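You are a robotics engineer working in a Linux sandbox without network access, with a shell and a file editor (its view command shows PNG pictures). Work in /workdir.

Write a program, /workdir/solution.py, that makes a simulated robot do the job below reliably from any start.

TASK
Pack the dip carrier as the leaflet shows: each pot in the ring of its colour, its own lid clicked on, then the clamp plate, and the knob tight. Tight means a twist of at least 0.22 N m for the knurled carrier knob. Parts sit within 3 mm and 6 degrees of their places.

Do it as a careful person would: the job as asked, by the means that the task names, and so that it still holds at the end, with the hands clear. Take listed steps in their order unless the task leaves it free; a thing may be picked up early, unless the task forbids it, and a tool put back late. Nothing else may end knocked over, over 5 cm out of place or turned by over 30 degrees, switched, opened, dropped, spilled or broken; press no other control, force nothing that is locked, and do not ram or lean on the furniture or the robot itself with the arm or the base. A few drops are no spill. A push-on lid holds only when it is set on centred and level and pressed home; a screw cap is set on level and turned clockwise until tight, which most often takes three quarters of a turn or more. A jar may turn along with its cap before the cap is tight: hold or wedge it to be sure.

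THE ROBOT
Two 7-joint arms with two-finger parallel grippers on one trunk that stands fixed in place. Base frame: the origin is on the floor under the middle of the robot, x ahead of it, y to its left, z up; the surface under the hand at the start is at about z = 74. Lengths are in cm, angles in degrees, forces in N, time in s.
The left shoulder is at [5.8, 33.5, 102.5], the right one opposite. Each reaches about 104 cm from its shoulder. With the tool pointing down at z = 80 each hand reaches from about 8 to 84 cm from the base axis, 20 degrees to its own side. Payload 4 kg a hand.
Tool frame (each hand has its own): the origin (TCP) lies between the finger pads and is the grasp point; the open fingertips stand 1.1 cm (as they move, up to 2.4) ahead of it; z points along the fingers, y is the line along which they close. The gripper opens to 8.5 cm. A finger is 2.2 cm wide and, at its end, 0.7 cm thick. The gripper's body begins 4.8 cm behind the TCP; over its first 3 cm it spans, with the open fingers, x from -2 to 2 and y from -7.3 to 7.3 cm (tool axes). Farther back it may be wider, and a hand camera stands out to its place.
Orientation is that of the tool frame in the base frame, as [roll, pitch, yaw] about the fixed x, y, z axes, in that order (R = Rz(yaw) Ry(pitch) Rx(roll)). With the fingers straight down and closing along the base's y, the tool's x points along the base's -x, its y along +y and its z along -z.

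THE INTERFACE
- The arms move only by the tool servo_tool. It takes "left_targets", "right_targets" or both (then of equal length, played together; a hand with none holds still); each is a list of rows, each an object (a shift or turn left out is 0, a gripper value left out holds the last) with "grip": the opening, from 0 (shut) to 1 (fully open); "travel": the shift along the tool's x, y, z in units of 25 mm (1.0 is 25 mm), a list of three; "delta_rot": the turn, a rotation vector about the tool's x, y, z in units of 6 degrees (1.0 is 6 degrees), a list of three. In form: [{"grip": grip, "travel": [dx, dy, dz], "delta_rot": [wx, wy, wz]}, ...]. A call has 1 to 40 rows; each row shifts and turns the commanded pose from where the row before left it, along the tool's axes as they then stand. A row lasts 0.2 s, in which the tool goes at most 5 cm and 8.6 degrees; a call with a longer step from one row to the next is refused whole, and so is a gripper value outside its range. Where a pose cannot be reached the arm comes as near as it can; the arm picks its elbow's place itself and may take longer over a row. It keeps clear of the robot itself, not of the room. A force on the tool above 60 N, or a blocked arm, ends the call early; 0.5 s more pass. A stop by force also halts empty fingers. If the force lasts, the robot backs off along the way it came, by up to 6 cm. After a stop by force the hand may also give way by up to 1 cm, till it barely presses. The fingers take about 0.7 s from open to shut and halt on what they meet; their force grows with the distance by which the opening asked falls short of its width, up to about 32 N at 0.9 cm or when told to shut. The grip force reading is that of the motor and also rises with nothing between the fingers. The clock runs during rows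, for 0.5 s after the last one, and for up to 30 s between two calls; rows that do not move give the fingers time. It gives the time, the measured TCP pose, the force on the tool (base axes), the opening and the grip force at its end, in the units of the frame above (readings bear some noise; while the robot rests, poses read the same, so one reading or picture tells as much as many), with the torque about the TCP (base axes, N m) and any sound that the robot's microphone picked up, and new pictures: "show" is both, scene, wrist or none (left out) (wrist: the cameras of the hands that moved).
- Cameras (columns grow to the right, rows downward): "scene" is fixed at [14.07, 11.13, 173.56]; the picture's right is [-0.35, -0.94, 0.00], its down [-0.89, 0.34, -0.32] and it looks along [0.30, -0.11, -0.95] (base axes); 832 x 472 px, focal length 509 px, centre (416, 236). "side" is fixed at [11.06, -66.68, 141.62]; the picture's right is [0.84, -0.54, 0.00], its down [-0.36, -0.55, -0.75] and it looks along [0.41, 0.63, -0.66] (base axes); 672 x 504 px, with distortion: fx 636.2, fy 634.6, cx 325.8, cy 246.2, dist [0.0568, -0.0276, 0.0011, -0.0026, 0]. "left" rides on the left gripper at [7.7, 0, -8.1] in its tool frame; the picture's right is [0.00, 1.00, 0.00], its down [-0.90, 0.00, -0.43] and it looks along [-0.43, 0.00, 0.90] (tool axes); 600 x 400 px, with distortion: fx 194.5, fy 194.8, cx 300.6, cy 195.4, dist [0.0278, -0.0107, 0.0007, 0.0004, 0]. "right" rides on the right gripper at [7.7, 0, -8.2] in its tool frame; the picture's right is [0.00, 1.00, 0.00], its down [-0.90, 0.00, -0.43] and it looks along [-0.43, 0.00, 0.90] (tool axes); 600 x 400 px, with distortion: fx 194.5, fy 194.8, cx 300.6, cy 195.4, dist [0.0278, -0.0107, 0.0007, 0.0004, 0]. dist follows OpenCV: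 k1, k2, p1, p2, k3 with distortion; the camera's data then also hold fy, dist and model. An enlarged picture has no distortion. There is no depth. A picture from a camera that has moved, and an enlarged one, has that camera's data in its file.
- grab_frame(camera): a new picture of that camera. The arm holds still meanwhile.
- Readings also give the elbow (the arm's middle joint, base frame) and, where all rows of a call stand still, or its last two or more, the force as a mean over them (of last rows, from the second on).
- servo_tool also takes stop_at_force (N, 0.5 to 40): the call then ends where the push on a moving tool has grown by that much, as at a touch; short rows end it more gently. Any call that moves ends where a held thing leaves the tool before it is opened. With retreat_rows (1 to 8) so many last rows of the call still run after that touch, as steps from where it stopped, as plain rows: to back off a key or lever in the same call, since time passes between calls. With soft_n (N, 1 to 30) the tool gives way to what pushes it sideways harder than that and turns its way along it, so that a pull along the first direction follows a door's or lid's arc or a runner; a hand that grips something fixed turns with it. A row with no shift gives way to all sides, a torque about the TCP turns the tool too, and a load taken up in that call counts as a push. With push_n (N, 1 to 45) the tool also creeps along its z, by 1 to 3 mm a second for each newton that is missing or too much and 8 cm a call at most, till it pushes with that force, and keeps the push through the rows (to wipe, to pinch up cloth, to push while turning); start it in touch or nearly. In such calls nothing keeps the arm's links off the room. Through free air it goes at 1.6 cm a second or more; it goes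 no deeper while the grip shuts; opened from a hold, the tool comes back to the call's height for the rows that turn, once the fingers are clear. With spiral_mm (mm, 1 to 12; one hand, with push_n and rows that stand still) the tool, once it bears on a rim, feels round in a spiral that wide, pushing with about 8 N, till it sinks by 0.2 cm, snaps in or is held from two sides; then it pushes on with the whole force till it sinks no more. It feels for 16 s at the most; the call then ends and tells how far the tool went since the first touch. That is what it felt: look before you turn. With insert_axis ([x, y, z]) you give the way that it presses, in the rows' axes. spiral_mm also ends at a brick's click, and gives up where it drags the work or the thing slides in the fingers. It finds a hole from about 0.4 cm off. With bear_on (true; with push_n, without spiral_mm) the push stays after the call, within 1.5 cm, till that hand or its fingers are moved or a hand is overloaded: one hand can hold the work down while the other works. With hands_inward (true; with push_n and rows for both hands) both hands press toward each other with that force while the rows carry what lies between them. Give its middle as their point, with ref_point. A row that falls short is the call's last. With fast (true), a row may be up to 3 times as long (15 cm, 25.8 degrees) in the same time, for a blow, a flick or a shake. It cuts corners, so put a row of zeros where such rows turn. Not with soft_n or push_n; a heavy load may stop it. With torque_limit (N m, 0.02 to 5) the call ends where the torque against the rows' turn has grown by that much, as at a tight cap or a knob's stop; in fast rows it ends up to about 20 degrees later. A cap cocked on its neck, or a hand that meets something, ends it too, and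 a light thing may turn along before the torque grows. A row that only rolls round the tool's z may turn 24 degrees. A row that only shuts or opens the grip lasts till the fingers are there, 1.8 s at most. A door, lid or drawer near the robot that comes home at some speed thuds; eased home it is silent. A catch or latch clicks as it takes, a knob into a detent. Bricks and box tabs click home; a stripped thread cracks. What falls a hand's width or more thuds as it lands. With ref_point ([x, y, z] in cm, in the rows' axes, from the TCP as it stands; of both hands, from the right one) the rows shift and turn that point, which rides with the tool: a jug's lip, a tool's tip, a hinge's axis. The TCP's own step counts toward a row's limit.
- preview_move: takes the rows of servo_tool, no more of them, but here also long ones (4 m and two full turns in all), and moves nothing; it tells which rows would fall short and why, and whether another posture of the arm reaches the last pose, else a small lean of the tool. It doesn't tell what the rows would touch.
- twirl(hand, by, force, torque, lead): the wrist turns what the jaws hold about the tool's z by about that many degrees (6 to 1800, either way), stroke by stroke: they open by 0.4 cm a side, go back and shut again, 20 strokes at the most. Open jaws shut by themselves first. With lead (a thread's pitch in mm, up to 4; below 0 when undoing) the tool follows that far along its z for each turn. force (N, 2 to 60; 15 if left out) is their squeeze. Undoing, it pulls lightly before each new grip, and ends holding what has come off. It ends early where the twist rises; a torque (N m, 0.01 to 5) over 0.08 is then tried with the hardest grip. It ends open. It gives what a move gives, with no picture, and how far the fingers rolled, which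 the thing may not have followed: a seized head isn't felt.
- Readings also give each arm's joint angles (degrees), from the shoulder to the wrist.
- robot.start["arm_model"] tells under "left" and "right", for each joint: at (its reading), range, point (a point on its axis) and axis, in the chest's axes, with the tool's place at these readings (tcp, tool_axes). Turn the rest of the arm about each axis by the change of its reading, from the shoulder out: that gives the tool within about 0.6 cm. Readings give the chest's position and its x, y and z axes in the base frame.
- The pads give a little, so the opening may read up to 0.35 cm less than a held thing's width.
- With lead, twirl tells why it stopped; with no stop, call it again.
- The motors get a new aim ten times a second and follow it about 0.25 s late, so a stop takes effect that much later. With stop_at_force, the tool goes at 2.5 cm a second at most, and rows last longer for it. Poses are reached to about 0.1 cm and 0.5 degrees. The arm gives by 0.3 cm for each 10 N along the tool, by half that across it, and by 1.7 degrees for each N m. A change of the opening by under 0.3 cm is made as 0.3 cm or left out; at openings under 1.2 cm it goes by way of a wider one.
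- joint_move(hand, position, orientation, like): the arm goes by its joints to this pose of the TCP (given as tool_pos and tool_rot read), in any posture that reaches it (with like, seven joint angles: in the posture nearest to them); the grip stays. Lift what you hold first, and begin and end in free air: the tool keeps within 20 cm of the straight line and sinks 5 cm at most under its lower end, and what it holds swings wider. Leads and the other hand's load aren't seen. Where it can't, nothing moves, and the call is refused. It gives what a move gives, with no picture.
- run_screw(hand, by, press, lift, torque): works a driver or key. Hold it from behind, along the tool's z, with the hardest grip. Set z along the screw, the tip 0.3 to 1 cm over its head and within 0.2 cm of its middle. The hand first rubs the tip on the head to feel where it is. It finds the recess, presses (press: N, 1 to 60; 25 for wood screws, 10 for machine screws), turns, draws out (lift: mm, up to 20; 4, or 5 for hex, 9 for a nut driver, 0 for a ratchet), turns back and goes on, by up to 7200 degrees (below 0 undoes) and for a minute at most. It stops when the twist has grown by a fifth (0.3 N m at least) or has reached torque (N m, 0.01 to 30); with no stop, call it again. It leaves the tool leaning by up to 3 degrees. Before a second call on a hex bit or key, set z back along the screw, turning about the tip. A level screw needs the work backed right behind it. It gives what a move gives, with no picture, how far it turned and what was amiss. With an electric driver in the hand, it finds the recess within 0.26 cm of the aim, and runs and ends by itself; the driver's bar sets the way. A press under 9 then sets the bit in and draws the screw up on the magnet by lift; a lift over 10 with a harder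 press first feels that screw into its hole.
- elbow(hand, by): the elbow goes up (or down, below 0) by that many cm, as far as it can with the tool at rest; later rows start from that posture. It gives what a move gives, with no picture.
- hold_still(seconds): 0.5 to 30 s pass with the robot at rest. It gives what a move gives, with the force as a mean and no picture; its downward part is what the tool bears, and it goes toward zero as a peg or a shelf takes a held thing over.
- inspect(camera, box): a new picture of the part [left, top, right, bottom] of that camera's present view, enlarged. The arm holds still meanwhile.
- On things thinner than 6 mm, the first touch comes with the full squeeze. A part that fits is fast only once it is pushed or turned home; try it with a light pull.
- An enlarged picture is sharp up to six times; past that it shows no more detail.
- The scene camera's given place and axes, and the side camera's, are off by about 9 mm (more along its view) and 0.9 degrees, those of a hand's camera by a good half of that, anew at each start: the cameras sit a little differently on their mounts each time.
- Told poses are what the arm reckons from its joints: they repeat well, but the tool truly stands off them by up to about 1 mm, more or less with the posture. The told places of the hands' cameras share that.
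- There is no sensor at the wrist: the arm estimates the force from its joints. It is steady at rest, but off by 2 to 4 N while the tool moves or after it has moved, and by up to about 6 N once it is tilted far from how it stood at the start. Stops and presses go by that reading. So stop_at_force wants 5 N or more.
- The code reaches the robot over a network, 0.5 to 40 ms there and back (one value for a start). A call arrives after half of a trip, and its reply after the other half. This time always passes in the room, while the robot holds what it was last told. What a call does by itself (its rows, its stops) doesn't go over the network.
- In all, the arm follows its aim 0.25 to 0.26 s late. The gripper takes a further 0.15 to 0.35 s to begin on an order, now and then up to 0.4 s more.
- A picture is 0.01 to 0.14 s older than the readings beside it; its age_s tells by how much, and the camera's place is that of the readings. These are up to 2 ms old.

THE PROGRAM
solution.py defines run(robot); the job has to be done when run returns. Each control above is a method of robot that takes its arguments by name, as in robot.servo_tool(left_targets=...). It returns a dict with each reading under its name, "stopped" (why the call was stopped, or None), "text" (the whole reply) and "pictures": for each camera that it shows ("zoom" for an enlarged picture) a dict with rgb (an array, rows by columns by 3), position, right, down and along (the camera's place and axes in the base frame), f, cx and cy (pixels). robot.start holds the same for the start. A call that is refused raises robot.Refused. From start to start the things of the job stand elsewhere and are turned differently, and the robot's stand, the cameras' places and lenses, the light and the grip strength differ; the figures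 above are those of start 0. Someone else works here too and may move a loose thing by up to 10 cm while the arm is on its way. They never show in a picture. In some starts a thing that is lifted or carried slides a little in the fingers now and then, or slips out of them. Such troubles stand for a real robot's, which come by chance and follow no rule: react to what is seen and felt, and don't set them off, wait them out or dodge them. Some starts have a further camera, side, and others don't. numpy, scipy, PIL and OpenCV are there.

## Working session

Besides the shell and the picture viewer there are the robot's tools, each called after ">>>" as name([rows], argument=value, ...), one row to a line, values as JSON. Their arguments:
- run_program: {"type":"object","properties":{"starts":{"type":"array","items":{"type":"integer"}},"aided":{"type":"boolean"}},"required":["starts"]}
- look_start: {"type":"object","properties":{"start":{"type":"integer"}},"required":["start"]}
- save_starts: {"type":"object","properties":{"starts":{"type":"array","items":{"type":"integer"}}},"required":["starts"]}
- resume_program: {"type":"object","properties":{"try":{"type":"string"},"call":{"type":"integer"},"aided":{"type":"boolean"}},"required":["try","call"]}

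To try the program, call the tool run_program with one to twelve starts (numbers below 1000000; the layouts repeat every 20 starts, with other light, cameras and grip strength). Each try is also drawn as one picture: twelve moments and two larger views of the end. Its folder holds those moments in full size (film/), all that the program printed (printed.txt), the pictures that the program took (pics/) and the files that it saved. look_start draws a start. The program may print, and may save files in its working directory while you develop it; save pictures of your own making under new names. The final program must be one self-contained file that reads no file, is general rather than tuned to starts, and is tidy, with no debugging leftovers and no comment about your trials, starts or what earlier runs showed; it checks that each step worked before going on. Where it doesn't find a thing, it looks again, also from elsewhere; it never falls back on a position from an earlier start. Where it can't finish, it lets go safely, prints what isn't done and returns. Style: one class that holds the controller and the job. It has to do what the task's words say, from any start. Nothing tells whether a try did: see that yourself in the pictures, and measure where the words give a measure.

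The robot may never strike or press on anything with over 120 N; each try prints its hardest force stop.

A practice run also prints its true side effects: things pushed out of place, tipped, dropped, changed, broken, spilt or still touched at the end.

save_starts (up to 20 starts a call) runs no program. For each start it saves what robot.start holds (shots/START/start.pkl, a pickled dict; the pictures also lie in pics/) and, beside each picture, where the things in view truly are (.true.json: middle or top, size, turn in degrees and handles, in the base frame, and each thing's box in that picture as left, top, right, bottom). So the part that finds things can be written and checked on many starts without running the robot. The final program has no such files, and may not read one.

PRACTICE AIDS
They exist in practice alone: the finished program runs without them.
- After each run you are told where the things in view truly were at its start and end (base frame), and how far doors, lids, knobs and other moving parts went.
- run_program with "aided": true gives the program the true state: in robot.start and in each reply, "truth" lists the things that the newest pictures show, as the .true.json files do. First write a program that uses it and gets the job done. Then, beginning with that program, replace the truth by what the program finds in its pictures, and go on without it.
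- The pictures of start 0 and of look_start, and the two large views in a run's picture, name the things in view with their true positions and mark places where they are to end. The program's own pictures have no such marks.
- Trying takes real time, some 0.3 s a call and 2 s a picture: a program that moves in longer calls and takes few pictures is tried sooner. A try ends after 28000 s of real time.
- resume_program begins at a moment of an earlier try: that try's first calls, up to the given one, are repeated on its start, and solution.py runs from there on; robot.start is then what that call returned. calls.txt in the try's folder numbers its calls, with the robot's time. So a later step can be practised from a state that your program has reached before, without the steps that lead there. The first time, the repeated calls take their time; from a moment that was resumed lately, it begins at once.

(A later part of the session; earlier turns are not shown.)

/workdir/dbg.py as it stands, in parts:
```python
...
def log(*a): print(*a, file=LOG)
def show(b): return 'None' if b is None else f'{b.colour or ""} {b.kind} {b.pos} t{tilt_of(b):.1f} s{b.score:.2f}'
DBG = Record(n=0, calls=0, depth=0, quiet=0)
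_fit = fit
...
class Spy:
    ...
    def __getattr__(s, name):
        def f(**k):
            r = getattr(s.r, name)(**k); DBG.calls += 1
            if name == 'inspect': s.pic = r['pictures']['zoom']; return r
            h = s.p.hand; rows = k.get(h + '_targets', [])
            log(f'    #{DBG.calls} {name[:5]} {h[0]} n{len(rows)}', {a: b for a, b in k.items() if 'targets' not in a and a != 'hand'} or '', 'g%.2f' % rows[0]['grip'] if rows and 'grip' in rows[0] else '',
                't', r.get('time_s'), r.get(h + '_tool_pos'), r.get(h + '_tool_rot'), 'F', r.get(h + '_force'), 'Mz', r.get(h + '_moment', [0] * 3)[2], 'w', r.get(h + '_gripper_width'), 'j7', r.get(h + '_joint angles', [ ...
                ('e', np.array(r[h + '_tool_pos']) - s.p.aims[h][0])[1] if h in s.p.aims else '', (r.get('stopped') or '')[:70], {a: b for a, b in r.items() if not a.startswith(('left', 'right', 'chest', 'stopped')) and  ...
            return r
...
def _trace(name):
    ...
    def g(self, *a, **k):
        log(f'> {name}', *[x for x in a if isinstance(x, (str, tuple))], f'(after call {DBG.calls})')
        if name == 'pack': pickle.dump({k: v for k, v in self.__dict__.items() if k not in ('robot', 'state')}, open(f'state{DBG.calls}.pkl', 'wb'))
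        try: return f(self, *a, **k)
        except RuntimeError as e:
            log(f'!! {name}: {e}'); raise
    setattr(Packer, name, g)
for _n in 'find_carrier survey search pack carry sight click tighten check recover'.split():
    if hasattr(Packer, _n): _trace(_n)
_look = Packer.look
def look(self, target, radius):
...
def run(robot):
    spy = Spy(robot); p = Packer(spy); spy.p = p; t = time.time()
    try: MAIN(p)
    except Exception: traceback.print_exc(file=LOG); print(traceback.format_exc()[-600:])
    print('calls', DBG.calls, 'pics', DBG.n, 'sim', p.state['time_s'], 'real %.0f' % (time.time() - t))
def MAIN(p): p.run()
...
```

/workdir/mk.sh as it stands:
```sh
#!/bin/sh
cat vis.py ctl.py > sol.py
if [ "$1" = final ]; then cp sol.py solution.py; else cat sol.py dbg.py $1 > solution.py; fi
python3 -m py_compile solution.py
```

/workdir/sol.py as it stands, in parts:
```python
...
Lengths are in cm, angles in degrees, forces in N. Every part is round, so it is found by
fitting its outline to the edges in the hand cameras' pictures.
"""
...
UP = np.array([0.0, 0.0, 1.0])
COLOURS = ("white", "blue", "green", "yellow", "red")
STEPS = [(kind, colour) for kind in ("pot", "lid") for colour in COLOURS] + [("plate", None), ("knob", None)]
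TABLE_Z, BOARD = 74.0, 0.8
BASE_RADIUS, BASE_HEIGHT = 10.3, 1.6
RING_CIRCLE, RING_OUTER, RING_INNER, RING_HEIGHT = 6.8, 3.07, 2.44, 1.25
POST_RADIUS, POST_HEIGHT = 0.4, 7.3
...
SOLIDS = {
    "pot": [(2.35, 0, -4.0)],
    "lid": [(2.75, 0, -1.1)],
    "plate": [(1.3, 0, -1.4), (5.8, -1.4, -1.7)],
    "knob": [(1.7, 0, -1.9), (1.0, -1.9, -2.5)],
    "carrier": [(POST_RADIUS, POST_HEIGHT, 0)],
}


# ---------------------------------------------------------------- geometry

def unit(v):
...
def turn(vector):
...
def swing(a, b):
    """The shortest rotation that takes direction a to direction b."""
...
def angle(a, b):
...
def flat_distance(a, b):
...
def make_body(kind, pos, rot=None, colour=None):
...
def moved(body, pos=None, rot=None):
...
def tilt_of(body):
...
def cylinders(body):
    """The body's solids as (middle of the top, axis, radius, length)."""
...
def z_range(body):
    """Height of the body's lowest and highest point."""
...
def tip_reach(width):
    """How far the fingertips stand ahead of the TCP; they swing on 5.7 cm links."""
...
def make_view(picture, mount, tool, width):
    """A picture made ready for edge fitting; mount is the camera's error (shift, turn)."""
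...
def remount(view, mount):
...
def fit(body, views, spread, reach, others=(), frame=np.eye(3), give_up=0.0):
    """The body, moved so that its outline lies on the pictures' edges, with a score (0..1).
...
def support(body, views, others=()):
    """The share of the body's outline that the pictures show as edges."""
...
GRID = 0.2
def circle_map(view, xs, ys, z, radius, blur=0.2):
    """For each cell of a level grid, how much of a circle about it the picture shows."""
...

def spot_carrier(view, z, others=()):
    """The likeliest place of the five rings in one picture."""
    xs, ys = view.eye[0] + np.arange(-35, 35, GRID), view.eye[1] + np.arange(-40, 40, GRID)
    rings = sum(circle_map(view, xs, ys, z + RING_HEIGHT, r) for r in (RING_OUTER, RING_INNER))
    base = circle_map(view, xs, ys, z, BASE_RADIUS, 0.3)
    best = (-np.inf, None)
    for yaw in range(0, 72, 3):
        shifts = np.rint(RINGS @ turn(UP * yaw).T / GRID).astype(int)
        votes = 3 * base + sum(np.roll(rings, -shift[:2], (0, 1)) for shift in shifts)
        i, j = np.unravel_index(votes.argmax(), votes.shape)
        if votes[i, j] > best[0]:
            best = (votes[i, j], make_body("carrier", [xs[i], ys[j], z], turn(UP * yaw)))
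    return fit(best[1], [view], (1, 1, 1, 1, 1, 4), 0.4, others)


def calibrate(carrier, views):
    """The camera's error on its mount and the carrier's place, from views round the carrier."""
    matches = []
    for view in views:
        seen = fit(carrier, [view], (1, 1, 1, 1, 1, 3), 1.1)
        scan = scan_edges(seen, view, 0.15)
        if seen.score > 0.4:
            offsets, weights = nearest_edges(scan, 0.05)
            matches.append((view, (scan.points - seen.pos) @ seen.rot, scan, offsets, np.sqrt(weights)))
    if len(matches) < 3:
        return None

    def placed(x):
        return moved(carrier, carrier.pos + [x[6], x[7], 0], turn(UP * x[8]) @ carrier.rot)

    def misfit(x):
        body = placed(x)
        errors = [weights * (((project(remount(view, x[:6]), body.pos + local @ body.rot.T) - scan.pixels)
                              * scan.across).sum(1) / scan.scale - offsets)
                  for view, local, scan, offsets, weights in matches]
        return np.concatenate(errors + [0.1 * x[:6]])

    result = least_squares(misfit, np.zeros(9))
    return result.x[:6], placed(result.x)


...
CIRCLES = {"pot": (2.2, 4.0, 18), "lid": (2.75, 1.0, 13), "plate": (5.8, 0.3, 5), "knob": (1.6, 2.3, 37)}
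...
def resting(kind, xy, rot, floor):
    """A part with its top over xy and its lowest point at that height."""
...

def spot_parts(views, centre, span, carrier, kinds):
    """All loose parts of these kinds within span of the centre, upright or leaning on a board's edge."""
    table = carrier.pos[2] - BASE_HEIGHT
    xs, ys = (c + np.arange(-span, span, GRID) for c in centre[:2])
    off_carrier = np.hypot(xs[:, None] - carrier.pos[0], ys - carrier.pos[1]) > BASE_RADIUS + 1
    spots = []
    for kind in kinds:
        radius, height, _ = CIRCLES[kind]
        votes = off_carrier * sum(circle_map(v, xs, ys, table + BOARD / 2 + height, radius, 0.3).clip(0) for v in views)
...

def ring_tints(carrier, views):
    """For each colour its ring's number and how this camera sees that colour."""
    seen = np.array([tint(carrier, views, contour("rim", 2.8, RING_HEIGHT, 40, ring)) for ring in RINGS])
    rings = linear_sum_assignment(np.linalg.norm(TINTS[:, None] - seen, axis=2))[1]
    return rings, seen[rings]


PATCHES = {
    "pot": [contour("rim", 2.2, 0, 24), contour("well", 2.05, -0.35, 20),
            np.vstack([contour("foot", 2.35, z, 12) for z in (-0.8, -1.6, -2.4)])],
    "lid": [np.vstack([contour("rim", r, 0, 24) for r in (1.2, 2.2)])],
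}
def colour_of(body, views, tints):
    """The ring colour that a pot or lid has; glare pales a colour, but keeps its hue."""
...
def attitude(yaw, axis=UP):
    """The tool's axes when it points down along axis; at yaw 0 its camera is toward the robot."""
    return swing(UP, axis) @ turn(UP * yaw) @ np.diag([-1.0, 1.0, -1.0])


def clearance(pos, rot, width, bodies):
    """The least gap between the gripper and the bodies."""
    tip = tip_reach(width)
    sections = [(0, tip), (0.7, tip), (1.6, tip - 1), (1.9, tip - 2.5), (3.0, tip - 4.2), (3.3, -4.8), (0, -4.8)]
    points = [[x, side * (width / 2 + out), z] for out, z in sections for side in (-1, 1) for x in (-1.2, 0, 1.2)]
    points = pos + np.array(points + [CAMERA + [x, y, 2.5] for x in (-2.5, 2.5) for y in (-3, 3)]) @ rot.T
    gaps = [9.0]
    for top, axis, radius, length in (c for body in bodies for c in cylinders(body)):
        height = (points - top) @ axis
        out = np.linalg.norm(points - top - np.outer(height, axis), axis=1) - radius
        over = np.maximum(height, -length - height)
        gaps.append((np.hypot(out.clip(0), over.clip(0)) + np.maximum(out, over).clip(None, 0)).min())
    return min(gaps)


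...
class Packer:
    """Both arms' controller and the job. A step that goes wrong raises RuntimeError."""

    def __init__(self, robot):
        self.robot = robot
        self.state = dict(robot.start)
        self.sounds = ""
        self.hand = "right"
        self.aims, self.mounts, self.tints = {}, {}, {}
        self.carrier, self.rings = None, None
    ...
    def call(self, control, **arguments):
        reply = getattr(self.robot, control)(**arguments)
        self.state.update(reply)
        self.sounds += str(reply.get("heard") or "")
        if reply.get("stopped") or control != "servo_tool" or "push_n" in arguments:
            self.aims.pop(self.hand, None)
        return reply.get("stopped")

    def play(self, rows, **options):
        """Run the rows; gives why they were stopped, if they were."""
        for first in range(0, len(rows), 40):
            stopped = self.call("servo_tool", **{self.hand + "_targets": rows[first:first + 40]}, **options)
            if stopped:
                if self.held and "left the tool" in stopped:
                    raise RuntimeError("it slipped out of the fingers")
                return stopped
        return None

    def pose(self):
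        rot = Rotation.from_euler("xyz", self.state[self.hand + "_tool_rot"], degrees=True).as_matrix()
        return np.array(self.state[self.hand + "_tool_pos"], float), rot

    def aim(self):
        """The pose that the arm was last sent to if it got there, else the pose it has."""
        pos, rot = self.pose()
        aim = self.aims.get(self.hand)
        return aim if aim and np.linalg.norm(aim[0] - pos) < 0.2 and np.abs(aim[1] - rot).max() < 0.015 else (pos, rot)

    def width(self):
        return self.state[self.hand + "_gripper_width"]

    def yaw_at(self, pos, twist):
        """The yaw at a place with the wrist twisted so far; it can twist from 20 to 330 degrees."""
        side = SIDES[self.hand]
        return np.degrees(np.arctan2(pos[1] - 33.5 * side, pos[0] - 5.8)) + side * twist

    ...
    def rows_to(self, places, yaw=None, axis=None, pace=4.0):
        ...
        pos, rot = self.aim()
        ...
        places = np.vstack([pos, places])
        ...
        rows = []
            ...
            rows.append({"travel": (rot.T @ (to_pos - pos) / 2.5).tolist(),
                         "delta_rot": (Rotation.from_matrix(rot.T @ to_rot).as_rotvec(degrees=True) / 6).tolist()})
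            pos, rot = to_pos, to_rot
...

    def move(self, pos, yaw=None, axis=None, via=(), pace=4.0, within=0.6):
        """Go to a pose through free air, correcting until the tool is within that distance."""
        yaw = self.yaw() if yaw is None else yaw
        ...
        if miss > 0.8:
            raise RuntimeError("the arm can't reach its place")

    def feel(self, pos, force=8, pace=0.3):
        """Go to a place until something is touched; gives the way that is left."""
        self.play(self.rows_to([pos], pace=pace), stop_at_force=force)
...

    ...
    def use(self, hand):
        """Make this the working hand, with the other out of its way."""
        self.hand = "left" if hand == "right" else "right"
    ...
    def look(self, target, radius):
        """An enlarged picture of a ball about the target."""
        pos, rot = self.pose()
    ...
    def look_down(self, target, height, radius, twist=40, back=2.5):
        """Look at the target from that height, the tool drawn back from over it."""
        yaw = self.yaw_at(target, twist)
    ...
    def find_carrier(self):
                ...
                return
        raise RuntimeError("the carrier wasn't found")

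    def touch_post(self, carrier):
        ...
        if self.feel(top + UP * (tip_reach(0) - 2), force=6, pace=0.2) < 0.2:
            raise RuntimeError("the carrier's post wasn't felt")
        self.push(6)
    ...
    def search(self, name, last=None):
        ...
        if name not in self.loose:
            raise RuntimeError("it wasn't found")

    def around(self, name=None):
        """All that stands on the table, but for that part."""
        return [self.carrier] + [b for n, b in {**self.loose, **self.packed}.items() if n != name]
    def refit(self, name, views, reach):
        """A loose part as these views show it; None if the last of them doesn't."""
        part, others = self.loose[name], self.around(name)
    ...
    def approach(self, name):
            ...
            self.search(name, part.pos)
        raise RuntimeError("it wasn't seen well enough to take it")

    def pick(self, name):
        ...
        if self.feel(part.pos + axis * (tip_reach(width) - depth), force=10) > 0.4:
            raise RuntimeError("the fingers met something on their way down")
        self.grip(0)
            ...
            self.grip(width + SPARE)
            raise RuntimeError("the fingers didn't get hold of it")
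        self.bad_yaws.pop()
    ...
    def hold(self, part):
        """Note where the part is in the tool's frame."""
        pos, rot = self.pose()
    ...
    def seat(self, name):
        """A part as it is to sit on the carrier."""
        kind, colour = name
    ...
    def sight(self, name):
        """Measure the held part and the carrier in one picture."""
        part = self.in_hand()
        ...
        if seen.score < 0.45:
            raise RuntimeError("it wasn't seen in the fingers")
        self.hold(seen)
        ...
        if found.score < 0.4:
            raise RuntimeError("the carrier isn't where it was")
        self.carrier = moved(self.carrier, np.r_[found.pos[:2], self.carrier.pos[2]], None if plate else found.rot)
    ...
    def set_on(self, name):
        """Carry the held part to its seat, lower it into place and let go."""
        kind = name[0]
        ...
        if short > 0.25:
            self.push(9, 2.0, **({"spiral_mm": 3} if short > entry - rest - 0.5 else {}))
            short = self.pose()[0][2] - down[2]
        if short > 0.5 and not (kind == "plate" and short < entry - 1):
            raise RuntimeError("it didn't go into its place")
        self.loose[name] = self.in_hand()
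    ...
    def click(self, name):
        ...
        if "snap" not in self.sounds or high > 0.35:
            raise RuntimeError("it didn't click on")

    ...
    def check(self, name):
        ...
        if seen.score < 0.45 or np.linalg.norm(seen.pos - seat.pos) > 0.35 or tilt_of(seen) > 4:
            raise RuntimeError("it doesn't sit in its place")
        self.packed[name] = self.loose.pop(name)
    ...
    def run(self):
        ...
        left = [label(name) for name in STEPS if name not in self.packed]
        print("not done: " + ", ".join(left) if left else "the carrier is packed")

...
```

```bash
cd /workdir && for s in 1 2 4 5 6; do echo "== $s push9: $(grep -c "push_n': 9" runs/015_start$s/log.txt) searches: $(grep -c '^> search' runs/015_start$s/log.txt) knob spots: $(grep 'spot  knob' runs/015_start$s/log.txt | head -6| sed 's/.* s/s/' | tr '\n' ' ') sight: $(grep -A3 '^> sight' runs/015_start$s/log.txt | grep 'fit  carrier' | sed 's/.* s\(0...\) d.*/\1/' | tr '\n' ' ')"; done
cp vis.py vis_v1.py; python3 - <<'EOF'
import re
s=open('/workdir/vis.py').read()
def rep(a,b):
    global s
    assert s.count(a)==1,(a,s.count(a))
    s=s.replace(a,b)
a=s.index('def spot_carrier'); b=s.index('def calibrate')
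s=s[:a]+'''def load_of(carrier, kinds):
    """All that may hide the carrier once parts of these kinds are on it."""
    return [make_body(kind, carrier.pos + carrier.rot @ place + UP * SEATS[kind])
            for kind in kinds for place in (RINGS if kind in PATCHES else [np.zeros(3)])]


def spot_carrier(view, z, kinds):
    """The likeliest place of the five rings in one picture; parts of these kinds may be in them."""
    xs, ys = view.eye[0] + np.arange(-35, 35, GRID), view.eye[1] + np.arange(-40, 40, GRID)
    circles = [(RING_HEIGHT, RING_OUTER), (RING_HEIGHT, RING_INNER)]
    circles += [(SEATS[kind], CIRCLES[kind][0]) for kind in kinds if kind in PATCHES]
    rings = sum(circle_map(view, xs, ys, z + height, radius) for height, radius in circles)
    base = circle_map(view, xs, ys, z, BASE_RADIUS, 0.3)
    best = (-np.inf, None)
    for yaw in range(0, 72, 3):
        shifts = np.rint(RINGS @ turn(UP * yaw).T / GRID).astype(int)
        votes = 3 * base + sum(np.roll(rings, -shift[:2], (0, 1)) for shift in shifts)
        i, j = np.unravel_index(votes.argmax(), votes.shape)
        if votes[i, j] > best[0]:
            best = (votes[i, j], make_body("carrier", [xs[i], ys[j], z], turn(UP * yaw)))
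    return fit(best[1], [view], (1, 1, 1, 1, 1, 4), 0.4, load_of(best[1], kinds))


'''+s[b:]
rep('''    "carrier": [(POST_RADIUS, POST_HEIGHT, 0)],
}
''','''    "carrier": [(POST_RADIUS, POST_HEIGHT, 0)],
}
# Height of a packed part's top over the carrier's base.
SEATS = {"pot": 4.0, "lid": 4.3, "plate": 6.0, "knob": 8.5}
''')
a=s.index('def spot_parts'); b=s.index('def ring_tints')
s=s[:a]+'''def spot_parts(views, centre, span, floor, kinds, fixed):
    """The loose parts of these kinds within span of the centre, upright or leaning on an edge.

    They lie near the height floor, be that beside the carrier or on it; fixed is the carrier
    and what is packed.
    """
    carrier = fixed[0]
    xs, ys = (c + np.arange(-span, span, GRID) for c in centre[:2])
    within = np.hypot(xs[:, None] - carrier.pos[0], ys - carrier.pos[1]) < BASE_RADIUS + 1
    allowed = within if floor > carrier.pos[2] else ~within
    spots = []
    for kind in kinds:
        radius, height, _ = CIRCLES[kind]
        votes = allowed * sum(circle_map(v, xs, ys, floor + height, radius, 0.3).clip(0) for v in views)
        peaks = np.argwhere((votes == maximum_filter(votes, 15)) & (votes > 0.1))
        peaks = sorted(peaks, key=lambda p: -votes[tuple(p)])[:3 if kind == "plate" else 14]
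        spots += [(kind, (xs[i], ys[j])) for i, j in peaks]

    def taken(xy, parts):
        return any(flat_distance(xy, part.pos) < CIRCLES[part.kind][0] + 0.8 for part in parts)

    fits = []
    for heading in (None, *np.radians(np.arange(0, 360, 60))):
        for kind, xy in spots:
            if heading is None:
                guess = resting(kind, xy, None, floor)
            elif taken(xy, [body for body in fits if body.score > 0.6]):
                continue
            else:
                lean = turn(CIRCLES[kind][2] * np.array([np.cos(heading), np.sin(heading), 0]))
                guess = resting(kind, xy, lean, floor - BOARD / 2)
            body = fit(guess, views, (1, 1, 0.7, 12, 12, 0), 0.7, fixed, give_up=0.2)
            if (body.score > 0.38 and abs(z_range(body)[0] - floor) < 0.9 and tilt_of(body) < 48
                    and not any(b.kind == kind and np.linalg.norm(b.pos - body.pos) < 1 for b in fixed)):
                fits.append(body)
    parts = []
    for body in sorted(fits, key=lambda b: -b.score):
        if not taken(body.pos, parts):
            parts.append(body)
    return parts


'''+s[b:]
open('/workdir/vis.py','w').write(s)
EOF
cat > ctl.py <<'EOF'


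# ---------------------------------------------------------------- arms and grippers

SIDES = {"right": -1, "left": 1}
SHOULDER, WRIST = np.array([5.8, 33.5, 102.5]), 31.0
ELBOW_UP = [-15, 10, 0, 105, 0, 65, 118]
FULL_OPENING, SPARE, FINGER = 8.53, 1.4, 2.2
CAMERA = np.array([7.7, 0, -8.15])
CAMERA_AXES = np.array([[0, 1, 0], [-0.9, 0, -0.43], [-0.43, 0, 0.9]]).T
STILL = {"travel": [0, 0, 0]}
# For each kind: its width in the jaws, and how far under its top the fingertips take it.
GRIPS = {"pot": (4.7, 2.3), "lid": (5.5, 0.9), "plate": (2.6, 1.2), "knob": (3.4, 1.7)}
# For each kind: how far over its seat it first meets it, and how far over it it is let go.
ENTRIES = {"pot": (RING_HEIGHT, 0), "lid": (0.8, 0.1), "plate": (3.0, 0), "knob": (1.3, 0.75)}
KNOB_PITCH, KNOB_TORQUE, LEAST_TORQUE = 0.125, 0.32, 0.26
# The middles of the parts of the table that are searched, in turn.
AREAS = [(44, -27), (44, 27), (31, -25), (54, -30), (31, 25), (54, 30), (38, -48), (38, 48), (31, 0), (54, 0)]
ATTEMPTS = 6


def attitude(yaw, axis=UP):
    """The tool's axes when it points down along axis; at yaw 0 its camera is toward the robot."""
    return swing(UP, axis) @ turn(UP * yaw) @ np.diag([-1.0, 1.0, -1.0])


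def yaw_at(hand, pos, twist):
    """The yaw at a place with the wrist twisted so far; it can twist from 20 to 330 degrees."""
    side = SIDES[hand]
    return np.degrees(np.arctan2(pos[1] - SHOULDER[1] * side, pos[0] - SHOULDER[0])) + side * twist


def yaw_of(hand, pos, rot):
    """A tool pose's yaw, counted within the wrist's range."""
    x = swing(-rot[:, 2], UP) @ rot[:, 0]
    least = yaw_at(hand, pos, 165) - 180
    return least + (np.degrees(np.arctan2(-x[1], -x[0])) - least) % 360


def stretch(hand, pos, rot):
    """The distance from shoulder to wrist; the elbow allows 24.5 to 73 cm."""
    return np.linalg.norm(pos - WRIST * rot[:, 2] - SHOULDER * [1, SIDES[hand], 1])


def planned_hold(kind, lean):
    """A part's place in the tool's frame, when the tool leans about the line along which it shuts."""
    width, depth = GRIPS[kind]
    rot = turn([0, 180 - lean, 0])
    return make_body(kind, UP * tip_reach(width) + rot[:, 2] * (depth - FINGER / 2 * abs(rot[0, 2])), rot)


def tool_pose(part, hold, yaw):
    """The tool's pose in which a part held in that way lies where this one does."""
    rot = attitude(yaw, part.rot[:, 2]) @ swing(hold.rot[:, 2], -UP)
    return part.pos - rot @ hold.pos, rot


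def clearance(pos, rot, width, bodies):
    """The least gap between the gripper and the bodies."""
    tip = tip_reach(width)
    sections = [(0, tip), (0.7, tip), (1.6, tip - 1), (1.9, tip - 2.5), (3.0, tip - 4.2), (3.3, -4.8), (0, -4.8)]
    points = [[x, side * (width / 2 + out), z] for out, z in sections for side in (-1, 1) for x in (-1.2, 0, 1.2)]
    points = pos + np.array(points + [CAMERA + [x, y, 2.5] for x in (-2.5, 2.5) for y in (-3, 0, 3)]) @ rot.T
    gaps = [9.0]
    for top, axis, radius, length in (c for body in bodies for c in cylinders(body)):
        if flat_distance(top, pos) < radius + 15:
            height = (points - top) @ axis
            out = np.linalg.norm(points - top - np.outer(height, axis), axis=1) - radius
            over = np.maximum(height, -length - height)
            gaps.append((np.hypot(out.clip(0), over.clip(0)) + np.maximum(out, over).clip(None, 0)).min())
    return min(gaps)


def label(name):
    return " ".join(word for word in name[::-1] if word)


class Packer:
    """Both arms' controller and the job. A step that goes wrong raises RuntimeError."""

    def __init__(self, robot):
        self.robot = robot
        self.state = dict(robot.start)
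        self.sounds = ""
        self.hand = "right"
        self.aims, self.mounts, self.tints = {}, {}, {}
        self.carrier, self.rings = None, None
        self.loose, self.packed, self.clicked = {}, [], []
        self.held, self.taken_at = None, None
        self.shunned = []

    # ------------------------------------------------------------ moving

    def call(self, control, **arguments):
        reply = getattr(self.robot, control)(**arguments)
        self.state.update(reply)
        self.sounds += str(reply.get("heard") or "")
        if reply.get("stopped") or control == "joint_move" or "push_n" in arguments:
            self.aims.pop(self.hand, None)
        return reply

    def reading(self, name):
        return self.state[f"{self.hand}_{name}"]

    def width(self):
        return self.reading("gripper_width")

    def pose(self):
        rot = Rotation.from_euler("xyz", self.reading("tool_rot"), degrees=True).as_matrix()
        return np.array(self.reading("tool_pos"), float), rot

    def aim(self):
        """The pose that the arm was last sent to if it got there, else the pose it has."""
        pos, rot = self.pose()
        aim = self.aims.get(self.hand)
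        return aim if aim and np.linalg.norm(aim[0] - pos) < 0.2 and np.abs(aim[1] - rot).max() < 0.015 else (pos, rot)

    def upright(self, pos, twist):
        return attitude(yaw_at(self.hand, pos, twist))

    def table(self):
        return self.carrier.pos[2] - BASE_HEIGHT if self.carrier else TABLE_Z

    def play(self, rows, **options):
        """Run the rows; gives why they were stopped, if they were."""
        for first in range(0, len(rows), 40):
            targets = {self.hand + "_targets": rows[first:first + 40]}
            stopped = self.call("servo_tool", **targets, **options).get("stopped")
            if stopped and self.held and "left the tool" in stopped:
                raise RuntimeError("it slipped out of the fingers")
            if stopped:
                return stopped
        return None

    def rows_to(self, places, end=None, pace=4.0):
        """Rows that lead through the places, while the tool turns evenly to the axes end."""
        pos, rot = self.aim()
        end = rot if end is None else end
        yaws = (yaw_of(self.hand, pos, rot), yaw_of(self.hand, places[-1], end))
        axes = (-rot[:, 2], -end[:, 2])
        places = np.vstack([pos, places])
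        way = np.cumsum(np.r_[0, np.linalg.norm(np.diff(places, axis=0), axis=1) + 1e-6])
        count = int(max(way[-1] / pace, (abs(yaws[1] - yaws[0]) + angle(*axes)) / 7.5)) + 1
        rows = []
        for s in np.arange(1, count + 1) / count:
            to_pos = np.array([np.interp(s * way[-1], way, column) for column in places.T])
            to_rot = attitude((1 - s) * yaws[0] + s * yaws[1], unit((1 - s) * axes[0] + s * axes[1]))
            rows.append({"travel": (rot.T @ (to_pos - pos) / 2.5).tolist(),
                         "delta_rot": (Rotation.from_matrix(rot.T @ to_rot).as_rotvec(degrees=True) / 6).tolist()})
            pos, rot = to_pos, to_rot
        self.aims[self.hand] = (pos, rot)
        return rows

    def move(self, pos, rot=None, via=(), pace=4.0, within=0.6):
        """Go to a pose through free air, correcting until the tool is within that distance."""
        rot = self.aim()[1] if rot is None else rot
        for places in ([*via, pos], [pos], [pos], [pos]):
            stopped = self.play(self.rows_to(places, rot, pace) + [STILL] * 2)
            if stopped:
                raise RuntimeError(stopped)
            reached, axes = self.pose()
            miss = np.linalg.norm(reached - pos) + 3 * Rotation.from_matrix(axes.T @ rot).magnitude()
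            if miss < within:
                return
            self.aims.pop(self.hand)
        if miss > 0.8:
            raise RuntimeError("the arm can't reach its place")

    def feel(self, pos, force=8, pace=0.3):
        """Go to a place until something is touched; gives the way that is left."""
        way = unit(pos - self.pose()[0])
        self.play(self.rows_to([pos], pace=pace), stop_at_force=force)
        return float((pos - self.pose()[0]) @ way)

    def push(self, force, seconds=1.0, **options):
        self.play([STILL] * int(seconds * 5), push_n=force, **options)

    def grip(self, width):
        self.play([{"grip": float(np.clip(width / FULL_OPENING, 0, 1))}])

    def rise(self, z):
        """Draw the tool back along itself, then up to that height."""
        pos, rot = self.pose()
        if pos[2] < z - 0.6:
            clear = pos - rot[:, 2] * min((z - pos[2]) / -rot[2, 2], 5)
            self.move(np.r_[clear[:2], z], via=[clear], pace=2.0, within=2)

    def travel(self, pos, rot, within=0.6):
        """Take the empty hand to a pose, over all that stands on the table."""
        cruise = self.table() + 14
        self.rise(cruise)
        if pos[2] < cruise - 1:
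            self.move(np.r_[pos[:2], cruise], rot, within=2)
        self.move(pos, rot, within=within)

    def park(self):
        """Take the hand out to its side, and its elbow up if the arm is wound round."""
        place = np.array([38, 42 * SIDES[self.hand], self.table() + 26])
        rot = self.upright(place, 60)
        if np.linalg.norm(self.pose()[0] - place) > 2:
            self.travel(place, rot, within=8)
        if np.abs(np.subtract(self.reading("joint angles"), ELBOW_UP)).max() > 100:
            self.call("joint_move", hand=self.hand, position=place.tolist(), like=ELBOW_UP,
                      orientation=Rotation.from_matrix(rot).as_euler("xyz", degrees=True).tolist())

    def use(self, hand):
        """Make this the working hand, with the other out of its way."""
        self.hand = "left" if hand == "right" else "right"
        self.park()
        self.hand = hand

    # ------------------------------------------------------------ looking

    def look(self, target, radius):
        """An enlarged picture of a ball about the target."""
        pos, rot = self.pose()
        local = (target - pos - rot @ CAMERA) @ rot @ CAMERA_AXES
        middle = np.array([300, 195]) + 194.5 * local[:2] / local[2]
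        half = min(194.5 * radius * np.linalg.norm(local) / local[2] ** 2, 199) * np.array([1.5, 1])
        corner = np.clip(middle - half, 0, [600, 400] - 2 * half)
        reply = self.call("inspect", camera=self.hand, box=[int(v) for v in np.r_[corner, corner + 2 * half]])
        return make_view(reply["pictures"]["zoom"], self.mounts.get(self.hand, np.zeros(6)), (pos, rot), self.width())

    def look_down(self, target, height, radius, twist=40, back=2.5):
        """Look at the target from that height, the tool drawn back from over it."""
        rot = self.upright(target, twist)
        self.travel(target + UP * height - rot[:, 0] * back, rot, within=8)
        return self.look(target, radius)

    def find_carrier(self):
        """Find the carrier and its rings' colours anew; what lies on it has gone along with it."""
        z = self.table() + BASE_HEIGHT
        kinds = sorted({name[0] for name in self.packed})
        self.rise(z + 12)
        self.grip(FULL_OPENING)
        for x, y, twist in [(47, 0, 40), (42, 8, 80), (52, -8, 120), (54, 10, 40), (38, -10, 80)]:
            seen = spot_carrier(self.look_down(np.array([x, y, z]), 24, 24, twist), z, kinds)
            if seen.score < 0.35:
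                continue
            seen = make_body("carrier", np.r_[seen.pos[:2], z], swing(seen.rot[:, 2], UP) @ seen.rot)
            views = [self.look_down(seen.pos, height, 11.5, twist, back)
                     for twist, height, back in [(25, 13, 1.5), (70, 20, -3), (115, 13.5, 2), (190, 13, 1.5)]]
            if self.hand not in self.mounts:
                result = calibrate(seen, views)
                result = result and calibrate(self.touch_post(result[1]), views)
                if not result:
                    continue
                self.mounts[self.hand], seen = result
                views = [remount(view, result[0]) for view in views]
            seen = fit(seen, views, (1, 1, 0, 0, 0, 3), 0.5, load_of(seen, kinds))
            if seen.score > 0.4:
                for part in self.loose.values():
                    if flat_distance(part.pos, self.carrier.pos) < BASE_RADIUS:
                        part.pos = part.pos + seen.pos - self.carrier.pos
                self.carrier = seen
                self.rings, tints = ring_tints(seen, views)
                self.tints.setdefault(self.hand, tints)
                return
        raise RuntimeError("the carrier wasn't found")

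    def touch_post(self, carrier):
        """The carrier at its true height, felt with the fingertips on the top of its post."""
        offset = UP * (POST_HEIGHT + tip_reach(0))
        self.grip(0)
        self.move(carrier.pos + offset + UP * 2, self.upright(carrier.pos, 115), within=0.2)
        if self.feel(carrier.pos + offset - UP * 1.5, force=6, pace=0.2) < 0.2:
            raise RuntimeError("the carrier's post wasn't felt")
        self.push(6)
        z = (self.pose()[0] - offset)[2]
        self.rise(z + 13)
        self.grip(FULL_OPENING)
        return moved(carrier, np.r_[carrier.pos[:2], z])

    def fixed(self):
        return [self.carrier] + [self.seat(name) for name in self.packed]

    def around(self, name):
        """All that stands on the table, but for that part."""
        return self.fixed() + [body for other, body in self.loose.items() if other != name]

    def survey(self, centre, wanted):
        """Look over the table round the centre and note its parts; seek the wanted one on the carrier too."""
        self.use("left" if centre[1] > 0 else "right")
        self.rise(self.table() + 14)
        self.grip(FULL_OPENING)
        spots = [[np.clip(centre[0] + x, 24, 56), centre[1] + y * SIDES[self.hand], self.table() + 2]
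                 for x, y in [(8, -7), (-8, -7), (-8, 7), (8, 7)]]
        views = [self.look_down(np.array(spot), 21, 21, twist) for spot, twist in zip(spots, (30, 45, 30, 45))]
        kinds = sorted({name[0] for name in STEPS if name not in self.packed})
        self.note(spot_parts(views, centre, 27, self.table() + BOARD / 2, kinds, self.fixed()), views)
        for height in (0.6, 2.0, 3.2, 4.4, 6.0):
            if wanted not in self.loose and flat_distance(centre, self.carrier.pos) < 16:
                found = spot_parts(views, self.carrier.pos, 16, self.carrier.pos[2] + height, wanted[:1], self.fixed())
                self.note([body for body in found if body.score > 0.5], views)

    def note(self, bodies, views):
        """Name the bodies by their colours; a plain sight of a part outdoes what was known."""
        for body in sorted(bodies, key=lambda b: b.score):
            body.colour = colour_of(body, views, self.tints[self.hand])
            name = (body.kind, body.colour)
            least = min(self.loose[name].score, 0.55) if name in self.loose else 0
            if name in STEPS and name not in self.packed and body.score > least:
                self.loose = {n: b for n, b in self.loose.items() if flat_distance(b.pos, body.pos) > 2}
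                self.loose[name] = body

    def search(self, names, first=()):
        """Survey more and more of the table, until these parts are known."""
        for centre in [*first, *AREAS]:
            missing = [name for name in names if name not in self.loose]
            if missing:
                self.survey(centre, missing[0])

    def refit(self, name, views, reach):
        """A loose part as these views show it; None if the last of them doesn't."""
        part, others = self.loose[name], self.around(name)
        seen = fit(part, views, (1, 1, 0.4, 5, 5, 0), reach, others)
        if support(seen, views[-1:], others) < 0.5 or colour_of(seen, views, self.tints[self.hand]) != part.colour:
            return None
        if tilt_of(seen) < 3.5:
            seen = fit(moved(seen, rot=np.eye(3)), views, (1, 1, 0.4, 0, 0, 0), 0.15, others)
        self.loose[name] = seen
        return seen

    # ------------------------------------------------------------ picking up

    def best_yaw(self, hand, part, hold):
        """The cost and yaw of the best tool pose at a part: within reach, and with room for the fingers."""
        bodies = self.around((part.kind, part.colour))
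        options = []
        for twist in range(30, 301, 6):
            yaw = yaw_at(hand, part.pos, twist)
            pos, rot = tool_pose(part, hold, yaw)
            camera, reach = pos + rot @ CAMERA, stretch(hand, pos, rot)
            cost = (8 * max(1.3 - clearance(pos, rot, GRIPS[part.kind][0] + SPARE, bodies), 0)
                    + abs(twist - 80) / 100 + 8 * abs(rot[2, 1]) + 0.5 * max(pos[2] + 6 - camera[2], 0)
                    + 0.5 * max(20 - camera[0], camera[0] - self.carrier.pos[0] - 17, 0)
                    + 0.5 * max(28 - reach, reach - 68, 0) + 8 * max(26 - reach, reach - 70.5, 0)
                    + sum(4 for h, p, r in self.shunned
                          if h == hand and flat_distance(p, pos) < 2 and np.abs(r - rot).max() < 0.35))
            options.append((cost, yaw))
        return min(options)

    def plan(self, name):
        """The hand, hold and yaw that suit both where the part lies and its seat."""
        part, best = self.loose[name], (np.inf,)
        options = [(abs(lean) / 8 + 0.2 * max(-SIDES[hand] * part.pos[1], 0), hand, lean)
                   for hand in SIDES for lean in range(-30, 31, 6)]
        for extra, hand, lean in sorted(options):
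            if extra < best[0]:
                hold = planned_hold(part.kind, lean)
                cost, yaw = self.best_yaw(hand, part, hold)
                if extra + cost < best[0]:
                    cost += extra + self.best_yaw(hand, self.seat(name), hold)[0]
                    best = (cost, hand, hold, yaw) if cost < best[0] else best
        return best[1:]

    def approach(self, name):
        """Bring the open fingers just over a part; gives it as seen from there, and the pose to take it in."""
        last = []
        for _ in range(3):
            self.search([name], last)
            if name not in self.loose:
                raise RuntimeError("it wasn't found")
            part = self.loose[name]
            width, depth = GRIPS[part.kind]
            hand, hold, yaw = self.plan(name)
            self.use(hand)
            pos, rot = tool_pose(part, hold, yaw)
            self.shunned.append((hand, pos, rot))
            self.travel(pos - rot[:, 2] * 11 - rot[:, 0], rot, within=2)
            self.grip(width + SPARE)
            views = [self.look(part.pos, 10)]
            seen = self.refit(name, views, 0.9)
            if seen:
                pos, rot = tool_pose(seen, hold, yaw)
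                self.move(pos - rot[:, 2] * 6.5, rot)
                if self.feel(pos - rot[:, 2] * (depth + 1.1), force=10, pace=0.5) > 0.8:
                    raise RuntimeError("the fingers didn't get down to it")
                self.play([STILL])
                views.append(self.look(seen.pos - seen.rot[:, 2], 7 if part.kind == "plate" else 4.5))
                seen = self.refit(name, views, 0.4)
                if seen:
                    return seen, tool_pose(seen, hold, yaw)
            last = [self.loose.pop(name).pos]
        raise RuntimeError("it wasn't seen well enough to take it")

    def pick(self, name):
        part, (pos, rot) = self.approach(name)
        width, depth = GRIPS[part.kind]
        self.move(pos - rot[:, 2] * (depth + 0.5), rot, pace=1.0, within=0.2)
        if self.feel(pos, force=10) > 0.4:
            raise RuntimeError("the fingers met something on their way down")
        self.grip(0)
        if abs(self.width() - width) > 0.4:
            self.grip(width + SPARE)
            raise RuntimeError("the fingers didn't get hold of it")
        self.shunned.pop()
        self.taken_at = self.pose()
        self.hold(part)

    def hold(self, part):
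        """Note where the part is in the tool's frame."""
        pos, rot = self.pose()
        self.held = moved(part, rot.T @ (part.pos - pos), rot.T @ part.rot)

    def in_hand(self):
        pos, rot = self.pose()
        return moved(self.held, pos + rot @ self.held.pos, rot @ self.held.rot)

    def let_go(self):
        part = self.in_hand()
        self.loose[part.kind, part.colour] = part
        self.held = None
        self.grip(GRIPS[part.kind][0] + SPARE)

    # ------------------------------------------------------------ setting down

    def seat(self, name):
        """A part as it is to sit on the carrier."""
        kind, colour = name
        ring = RINGS[self.rings[COLOURS.index(colour)]] if colour else np.zeros(3)
        return make_body(kind, self.carrier.pos + self.carrier.rot @ ring + UP * SEATS[kind], colour=colour)

    def carry(self, goal, end):
        """Lift the held part upright and carry it till the TCP is over the goal: above the pots, round the post."""
        (pos, rot), part, centre = self.pose(), self.in_hand(), self.carrier.pos
        a, b = (complex(*(p - centre)[:2]) for p in (pos, goal))
        s = np.linspace(0, 1, 25)
        way = a + s * (b - a)
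        nearest = min(abs(a), abs(b))
        round_post = part.colour and nearest > RING_CIRCLE - 2
        if round_post and np.abs(way).min() < min(nearest, BASE_RADIUS) - 0.3:
            way = (abs(a) + s * (abs(b) - abs(a))) * np.exp(1j * (np.angle(a) + s * np.angle(b / a)))
        top = (SEATS["lid"] if round_post else POST_HEIGHT) + 1.4 - SOLIDS[part.kind][-1][2]
        way = centre + np.column_stack([way.real, way.imag, 0 * s + top - (end @ self.held.pos)[2]])
        if tilt_of(part) > 4:
            self.move(pos + UP * 2.2, swing(part.rot[:, 2], UP) @ rot, pace=0.5, within=1.5)
        self.move(np.r_[pos[:2], max(way[0, 2], self.pose()[0][2])], pace=1.0)
        self.move(way[-1], end, via=way[1:-1], pace=2.0)

    def sight(self):
        """Measure the held part and the carrier in one picture."""
        part = self.in_hand()
        view = self.look((part.pos + self.carrier.pos + UP * 2) / 2, 11)
        seen = fit(part, [view], (0.4, 0.06, 0.5, 1.5, 8, 0), 0.8, frame=self.pose()[1])
        if seen.score < 0.45:
            raise RuntimeError("it wasn't seen in the fingers")
        rot = self.pose()[1]
        self.hold(moved(seen, rot=swing(seen.rot[:, 2], -rot[:, 2]) @ seen.rot)
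                  if angle(seen.rot[:, 2], -rot[:, 2]) < 1.5 else seen)
        mark, *cover = self.fixed()[-1:] if part.kind == "knob" else self.fixed()
        found = fit(mark, [view], (0.5, 0.5, 0, 0, 0, 2 if mark is self.carrier else 0), 0.5, [seen] + cover)
        if found.score < 0.45:
            raise RuntimeError("the carrier isn't where it was")
        self.carrier = moved(self.carrier, self.carrier.pos + found.pos - mark.pos,
                             found.rot @ mark.rot.T @ self.carrier.rot)

    def set_on(self, name):
        """Carry the held part to its seat, lower it into place and let go."""
        kind = name[0]
        entry, rest = ENTRIES[kind]
        yaw = self.best_yaw(self.hand, self.seat(name), self.held)[1]
        pos, rot = tool_pose(self.seat(name), self.held, yaw)
        self.shunned.append((self.hand, pos, rot))
        self.carry(pos - attitude(yaw)[:, 0] * (6.0 if kind == "plate" else 0), rot)
        self.sight()
        pos, rot = tool_pose(self.seat(name), self.held, yaw)
        self.move(pos + UP * (entry + 0.5), rot, via=[np.r_[pos[:2], self.pose()[0][2]]], pace=1.0, within=0.15)
        self.sounds = ""
        past = -0.12 if kind == "lid" else 0.25
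        short = self.feel(pos + UP * (rest - past), force=7, pace=0.15) - past
        if short > 0.25:
            on_rim = short > entry - rest - 0.5
            self.push(9, 2.0, **({"spiral_mm": 3, "insert_axis": (-rot[2]).tolist()} if on_rim else {}))
            short = self.pose()[0][2] - pos[2] - rest
        if short > (entry - 1 if kind == "plate" else 0.5):
            raise RuntimeError("it didn't go into its place")
        self.let_go()

    def put_back(self):
        """Set what the fingers still hold down where it was taken, and let go."""
        if self.held and abs(self.width() - GRIPS[self.held.kind][0]) < 0.5:
            pos, rot = self.taken_at
            level = swing(rot @ self.held.rot[:, 2], UP) @ rot
            self.carry(pos, level)
            self.move(pos + UP * 2.2, pace=1.0)
            self.move(pos + UP * 1.4, rot, pace=0.5)
            self.feel(pos - UP * 0.5, force=6, pace=0.2)
        if self.held:
            self.let_go()

    def on_seat(self, name, play):
        """Look whether a part lies level on its seat, and at most that much too high."""
        seat = self.seat(name)
        if name not in self.loose or flat_distance(self.loose[name].pos, seat.pos) > 1:
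            return False
        radius = 7 if seat.kind == "plate" else 5.5
        cover = [body for body in self.around(name) if body.pos[2] > seat.pos[2] - 0.2]
        self.rise(seat.pos[2] + 8)
        for twist in (None, 60, 150, 240):
            if twist is None and np.linalg.norm(self.pose()[0] - seat.pos) > 10:
                continue
            view = self.look_down(seat.pos - UP, 10, radius, twist, 0) if twist else self.look(seat.pos - UP, radius)
            seen = fit(moved(seat, seat.pos + UP * (play - 0.3)), [view], (0.5, 0.5, 0.5, 5, 5, 0), 0.6, cover)
            if seen.score > 0.45:
                self.loose[name] = seen
                if flat_distance(seen.pos, seat.pos) < 0.3 and -0.4 < seen.pos[2] - seat.pos[2] < play and tilt_of(seen) < 4:
                    return True
        return False

    # ------------------------------------------------------------ fastening

    def press(self, top, force):
        """Press on a spot with the shut fingertips; gives how much higher it was than thought."""
        pos = top + UP * tip_reach(0)
        if stretch(self.hand, pos, attitude(0)) > 70:
            self.use("left" if self.hand == "right" else "right")
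        if flat_distance(self.pose()[0], pos) > 3:
            self.travel(pos + UP * 6, self.upright(pos, 90))
        here, rot = self.aim()
        self.move(pos + UP * 1.5, swing(-rot[:, 2], UP) @ rot, via=[np.r_[here[:2], pos[2] + 1.5]], pace=1.5)
        self.grip(0)
        self.feel(pos - UP * 0.3, force=6, pace=0.2)
        self.push(force, 2.0)
        high = self.pose()[0][2] - pos[2]
        self.rise(pos[2] + 4)
        return high

    def click(self, name):
        """Press a lid home, until it is heard to snap."""
        for force in (30, 42):
            high = self.press(self.seat(name).pos, force)
            if "snap" in self.sounds and high < 0.35:
                self.clicked.append(name)
                self.grip(FULL_OPENING)
                return
        raise RuntimeError("it didn't click on")

    def stroke(self, span):
        """Turn the knob clockwise and let go; gives the twist that it then bore.

        The torque reading shifts with each move of the arm, but not when only the jaws open.
        """
        width = GRIPS["knob"][0]
        pos = self.seat(("knob", None)).pos + UP * (tip_reach(width) - GRIPS["knob"][1])
        middle = yaw_at(self.hand, pos, 175)
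        self.move(pos + UP * KNOB_PITCH * span / 360, attitude(middle + span / 2), pace=1.0, within=0.25)
        self.grip(0)
        if abs(self.width() - width) > 0.4:
            raise RuntimeError("the fingers didn't get hold of it")
        self.play(self.rows_to([pos], attitude(middle - span / 2 + 12)), torque_limit=KNOB_TORQUE)
        self.play(self.rows_to([pos], turn(UP * -12) @ self.aim()[1]) + [STILL] * 2)
        held = self.reading("moment")[2]
        self.grip(width + SPARE)
        return held - self.reading("moment")[2]

    def tighten(self):
        """Screw the knob down in long strokes, then in short ones until it bears the torque."""
        top = self.seat(("knob", None)).pos
        self.grip(GRIPS["knob"][0] + SPARE)
        if self.pose()[0][2] > top[2] + 4:
            self.travel(top + UP * 5, self.upright(top, 175))
        twists = [0.0]
        while max(twists) < 0.1:
            if len(twists) > 16:
                raise RuntimeError("it doesn't take the thread")
            twists.append(self.stroke(216))
        for count in range(16):
            self.sounds = self.sounds[:0] if self.lids_fast() else self.sounds
            twists.append(self.stroke(42))
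            if "pop" in self.sounds:
                twists = [0.0]
            elif twists[-1] > KNOB_TORQUE or (count > 9 and twists[-1] > LEAST_TORQUE):
                break
        if max(twists) < LEAST_TORQUE:
            raise RuntimeError("it didn't get tight")
        self.press_lids_again()

    def lids_fast(self):
        """A lid may pop under the plate as that is screwed down; it then snaps shut again."""
        return self.sounds.rfind("pop") <= self.sounds.rfind("snap")

    def press_lids_again(self):
        for colour in COLOURS:
            if not self.lids_fast():
                top = self.seat(("lid", colour)).pos
                self.press(top + 0.6 * unit((top - self.carrier.pos) * [1, 1, 0]), 30)
        if not self.lids_fast():
            raise RuntimeError("a lid has come loose under the plate")

    # ------------------------------------------------------------ the job

    def get_ready(self):
        """Measure each hand's camera on the carrier, and look for all parts."""
        for hand in SIDES:
            if hand not in self.tints:
                self.hand = hand
                self.park()
        for hand in SIDES:
            if hand not in self.tints:
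                self.use(hand)
                self.find_carrier()
        if not self.loose:
            self.search([name for name in STEPS if name not in self.packed])

    def pack(self, name):
        """One attempt at a step; a part that an earlier one left on its seat isn't taken up again."""
        kind = name[0]
        if (kind == "lid" and name not in self.clicked) or not self.on_seat(name, ENTRIES[kind][1] + 0.3):
            self.pick(name)
            self.set_on(name)
            if kind == "lid":
                self.click(name)
        if kind == "knob":
            self.tighten()
        if not self.on_seat(name, 0.3):
            raise RuntimeError("it doesn't sit in its place")
        self.packed.append(name)
        del self.loose[name]

    def attempt(self, what, *actions):
        """Do the actions in turn; gives whether all of them worked."""
        try:
            for action in actions:
                action()
        except (RuntimeError, self.robot.Refused) as trouble:
            print(f"{what}: {trouble}")
            self.aims.clear()
            return False
        return True

    def run(self):
        for name in STEPS:
            self.shunned = []
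            if not any(self.attempt(label(name), *([self.put_back, self.find_carrier] if count else []),
                                    self.get_ready, lambda: self.pack(name)) for count in range(ATTEMPTS)):
                break
        self.attempt("letting go", self.put_back)
        for self.hand in (self.hand, *SIDES):
            self.attempt("parking", self.park)
        left = [label(name) for name in STEPS if name not in self.packed]
        print("not done: " + ", ".join(left) if left else "the carrier is packed")


def run(robot):
    Packer(robot).run()
EOF
python3 - <<'EOF'
s=open('/workdir/dbg.py').read()
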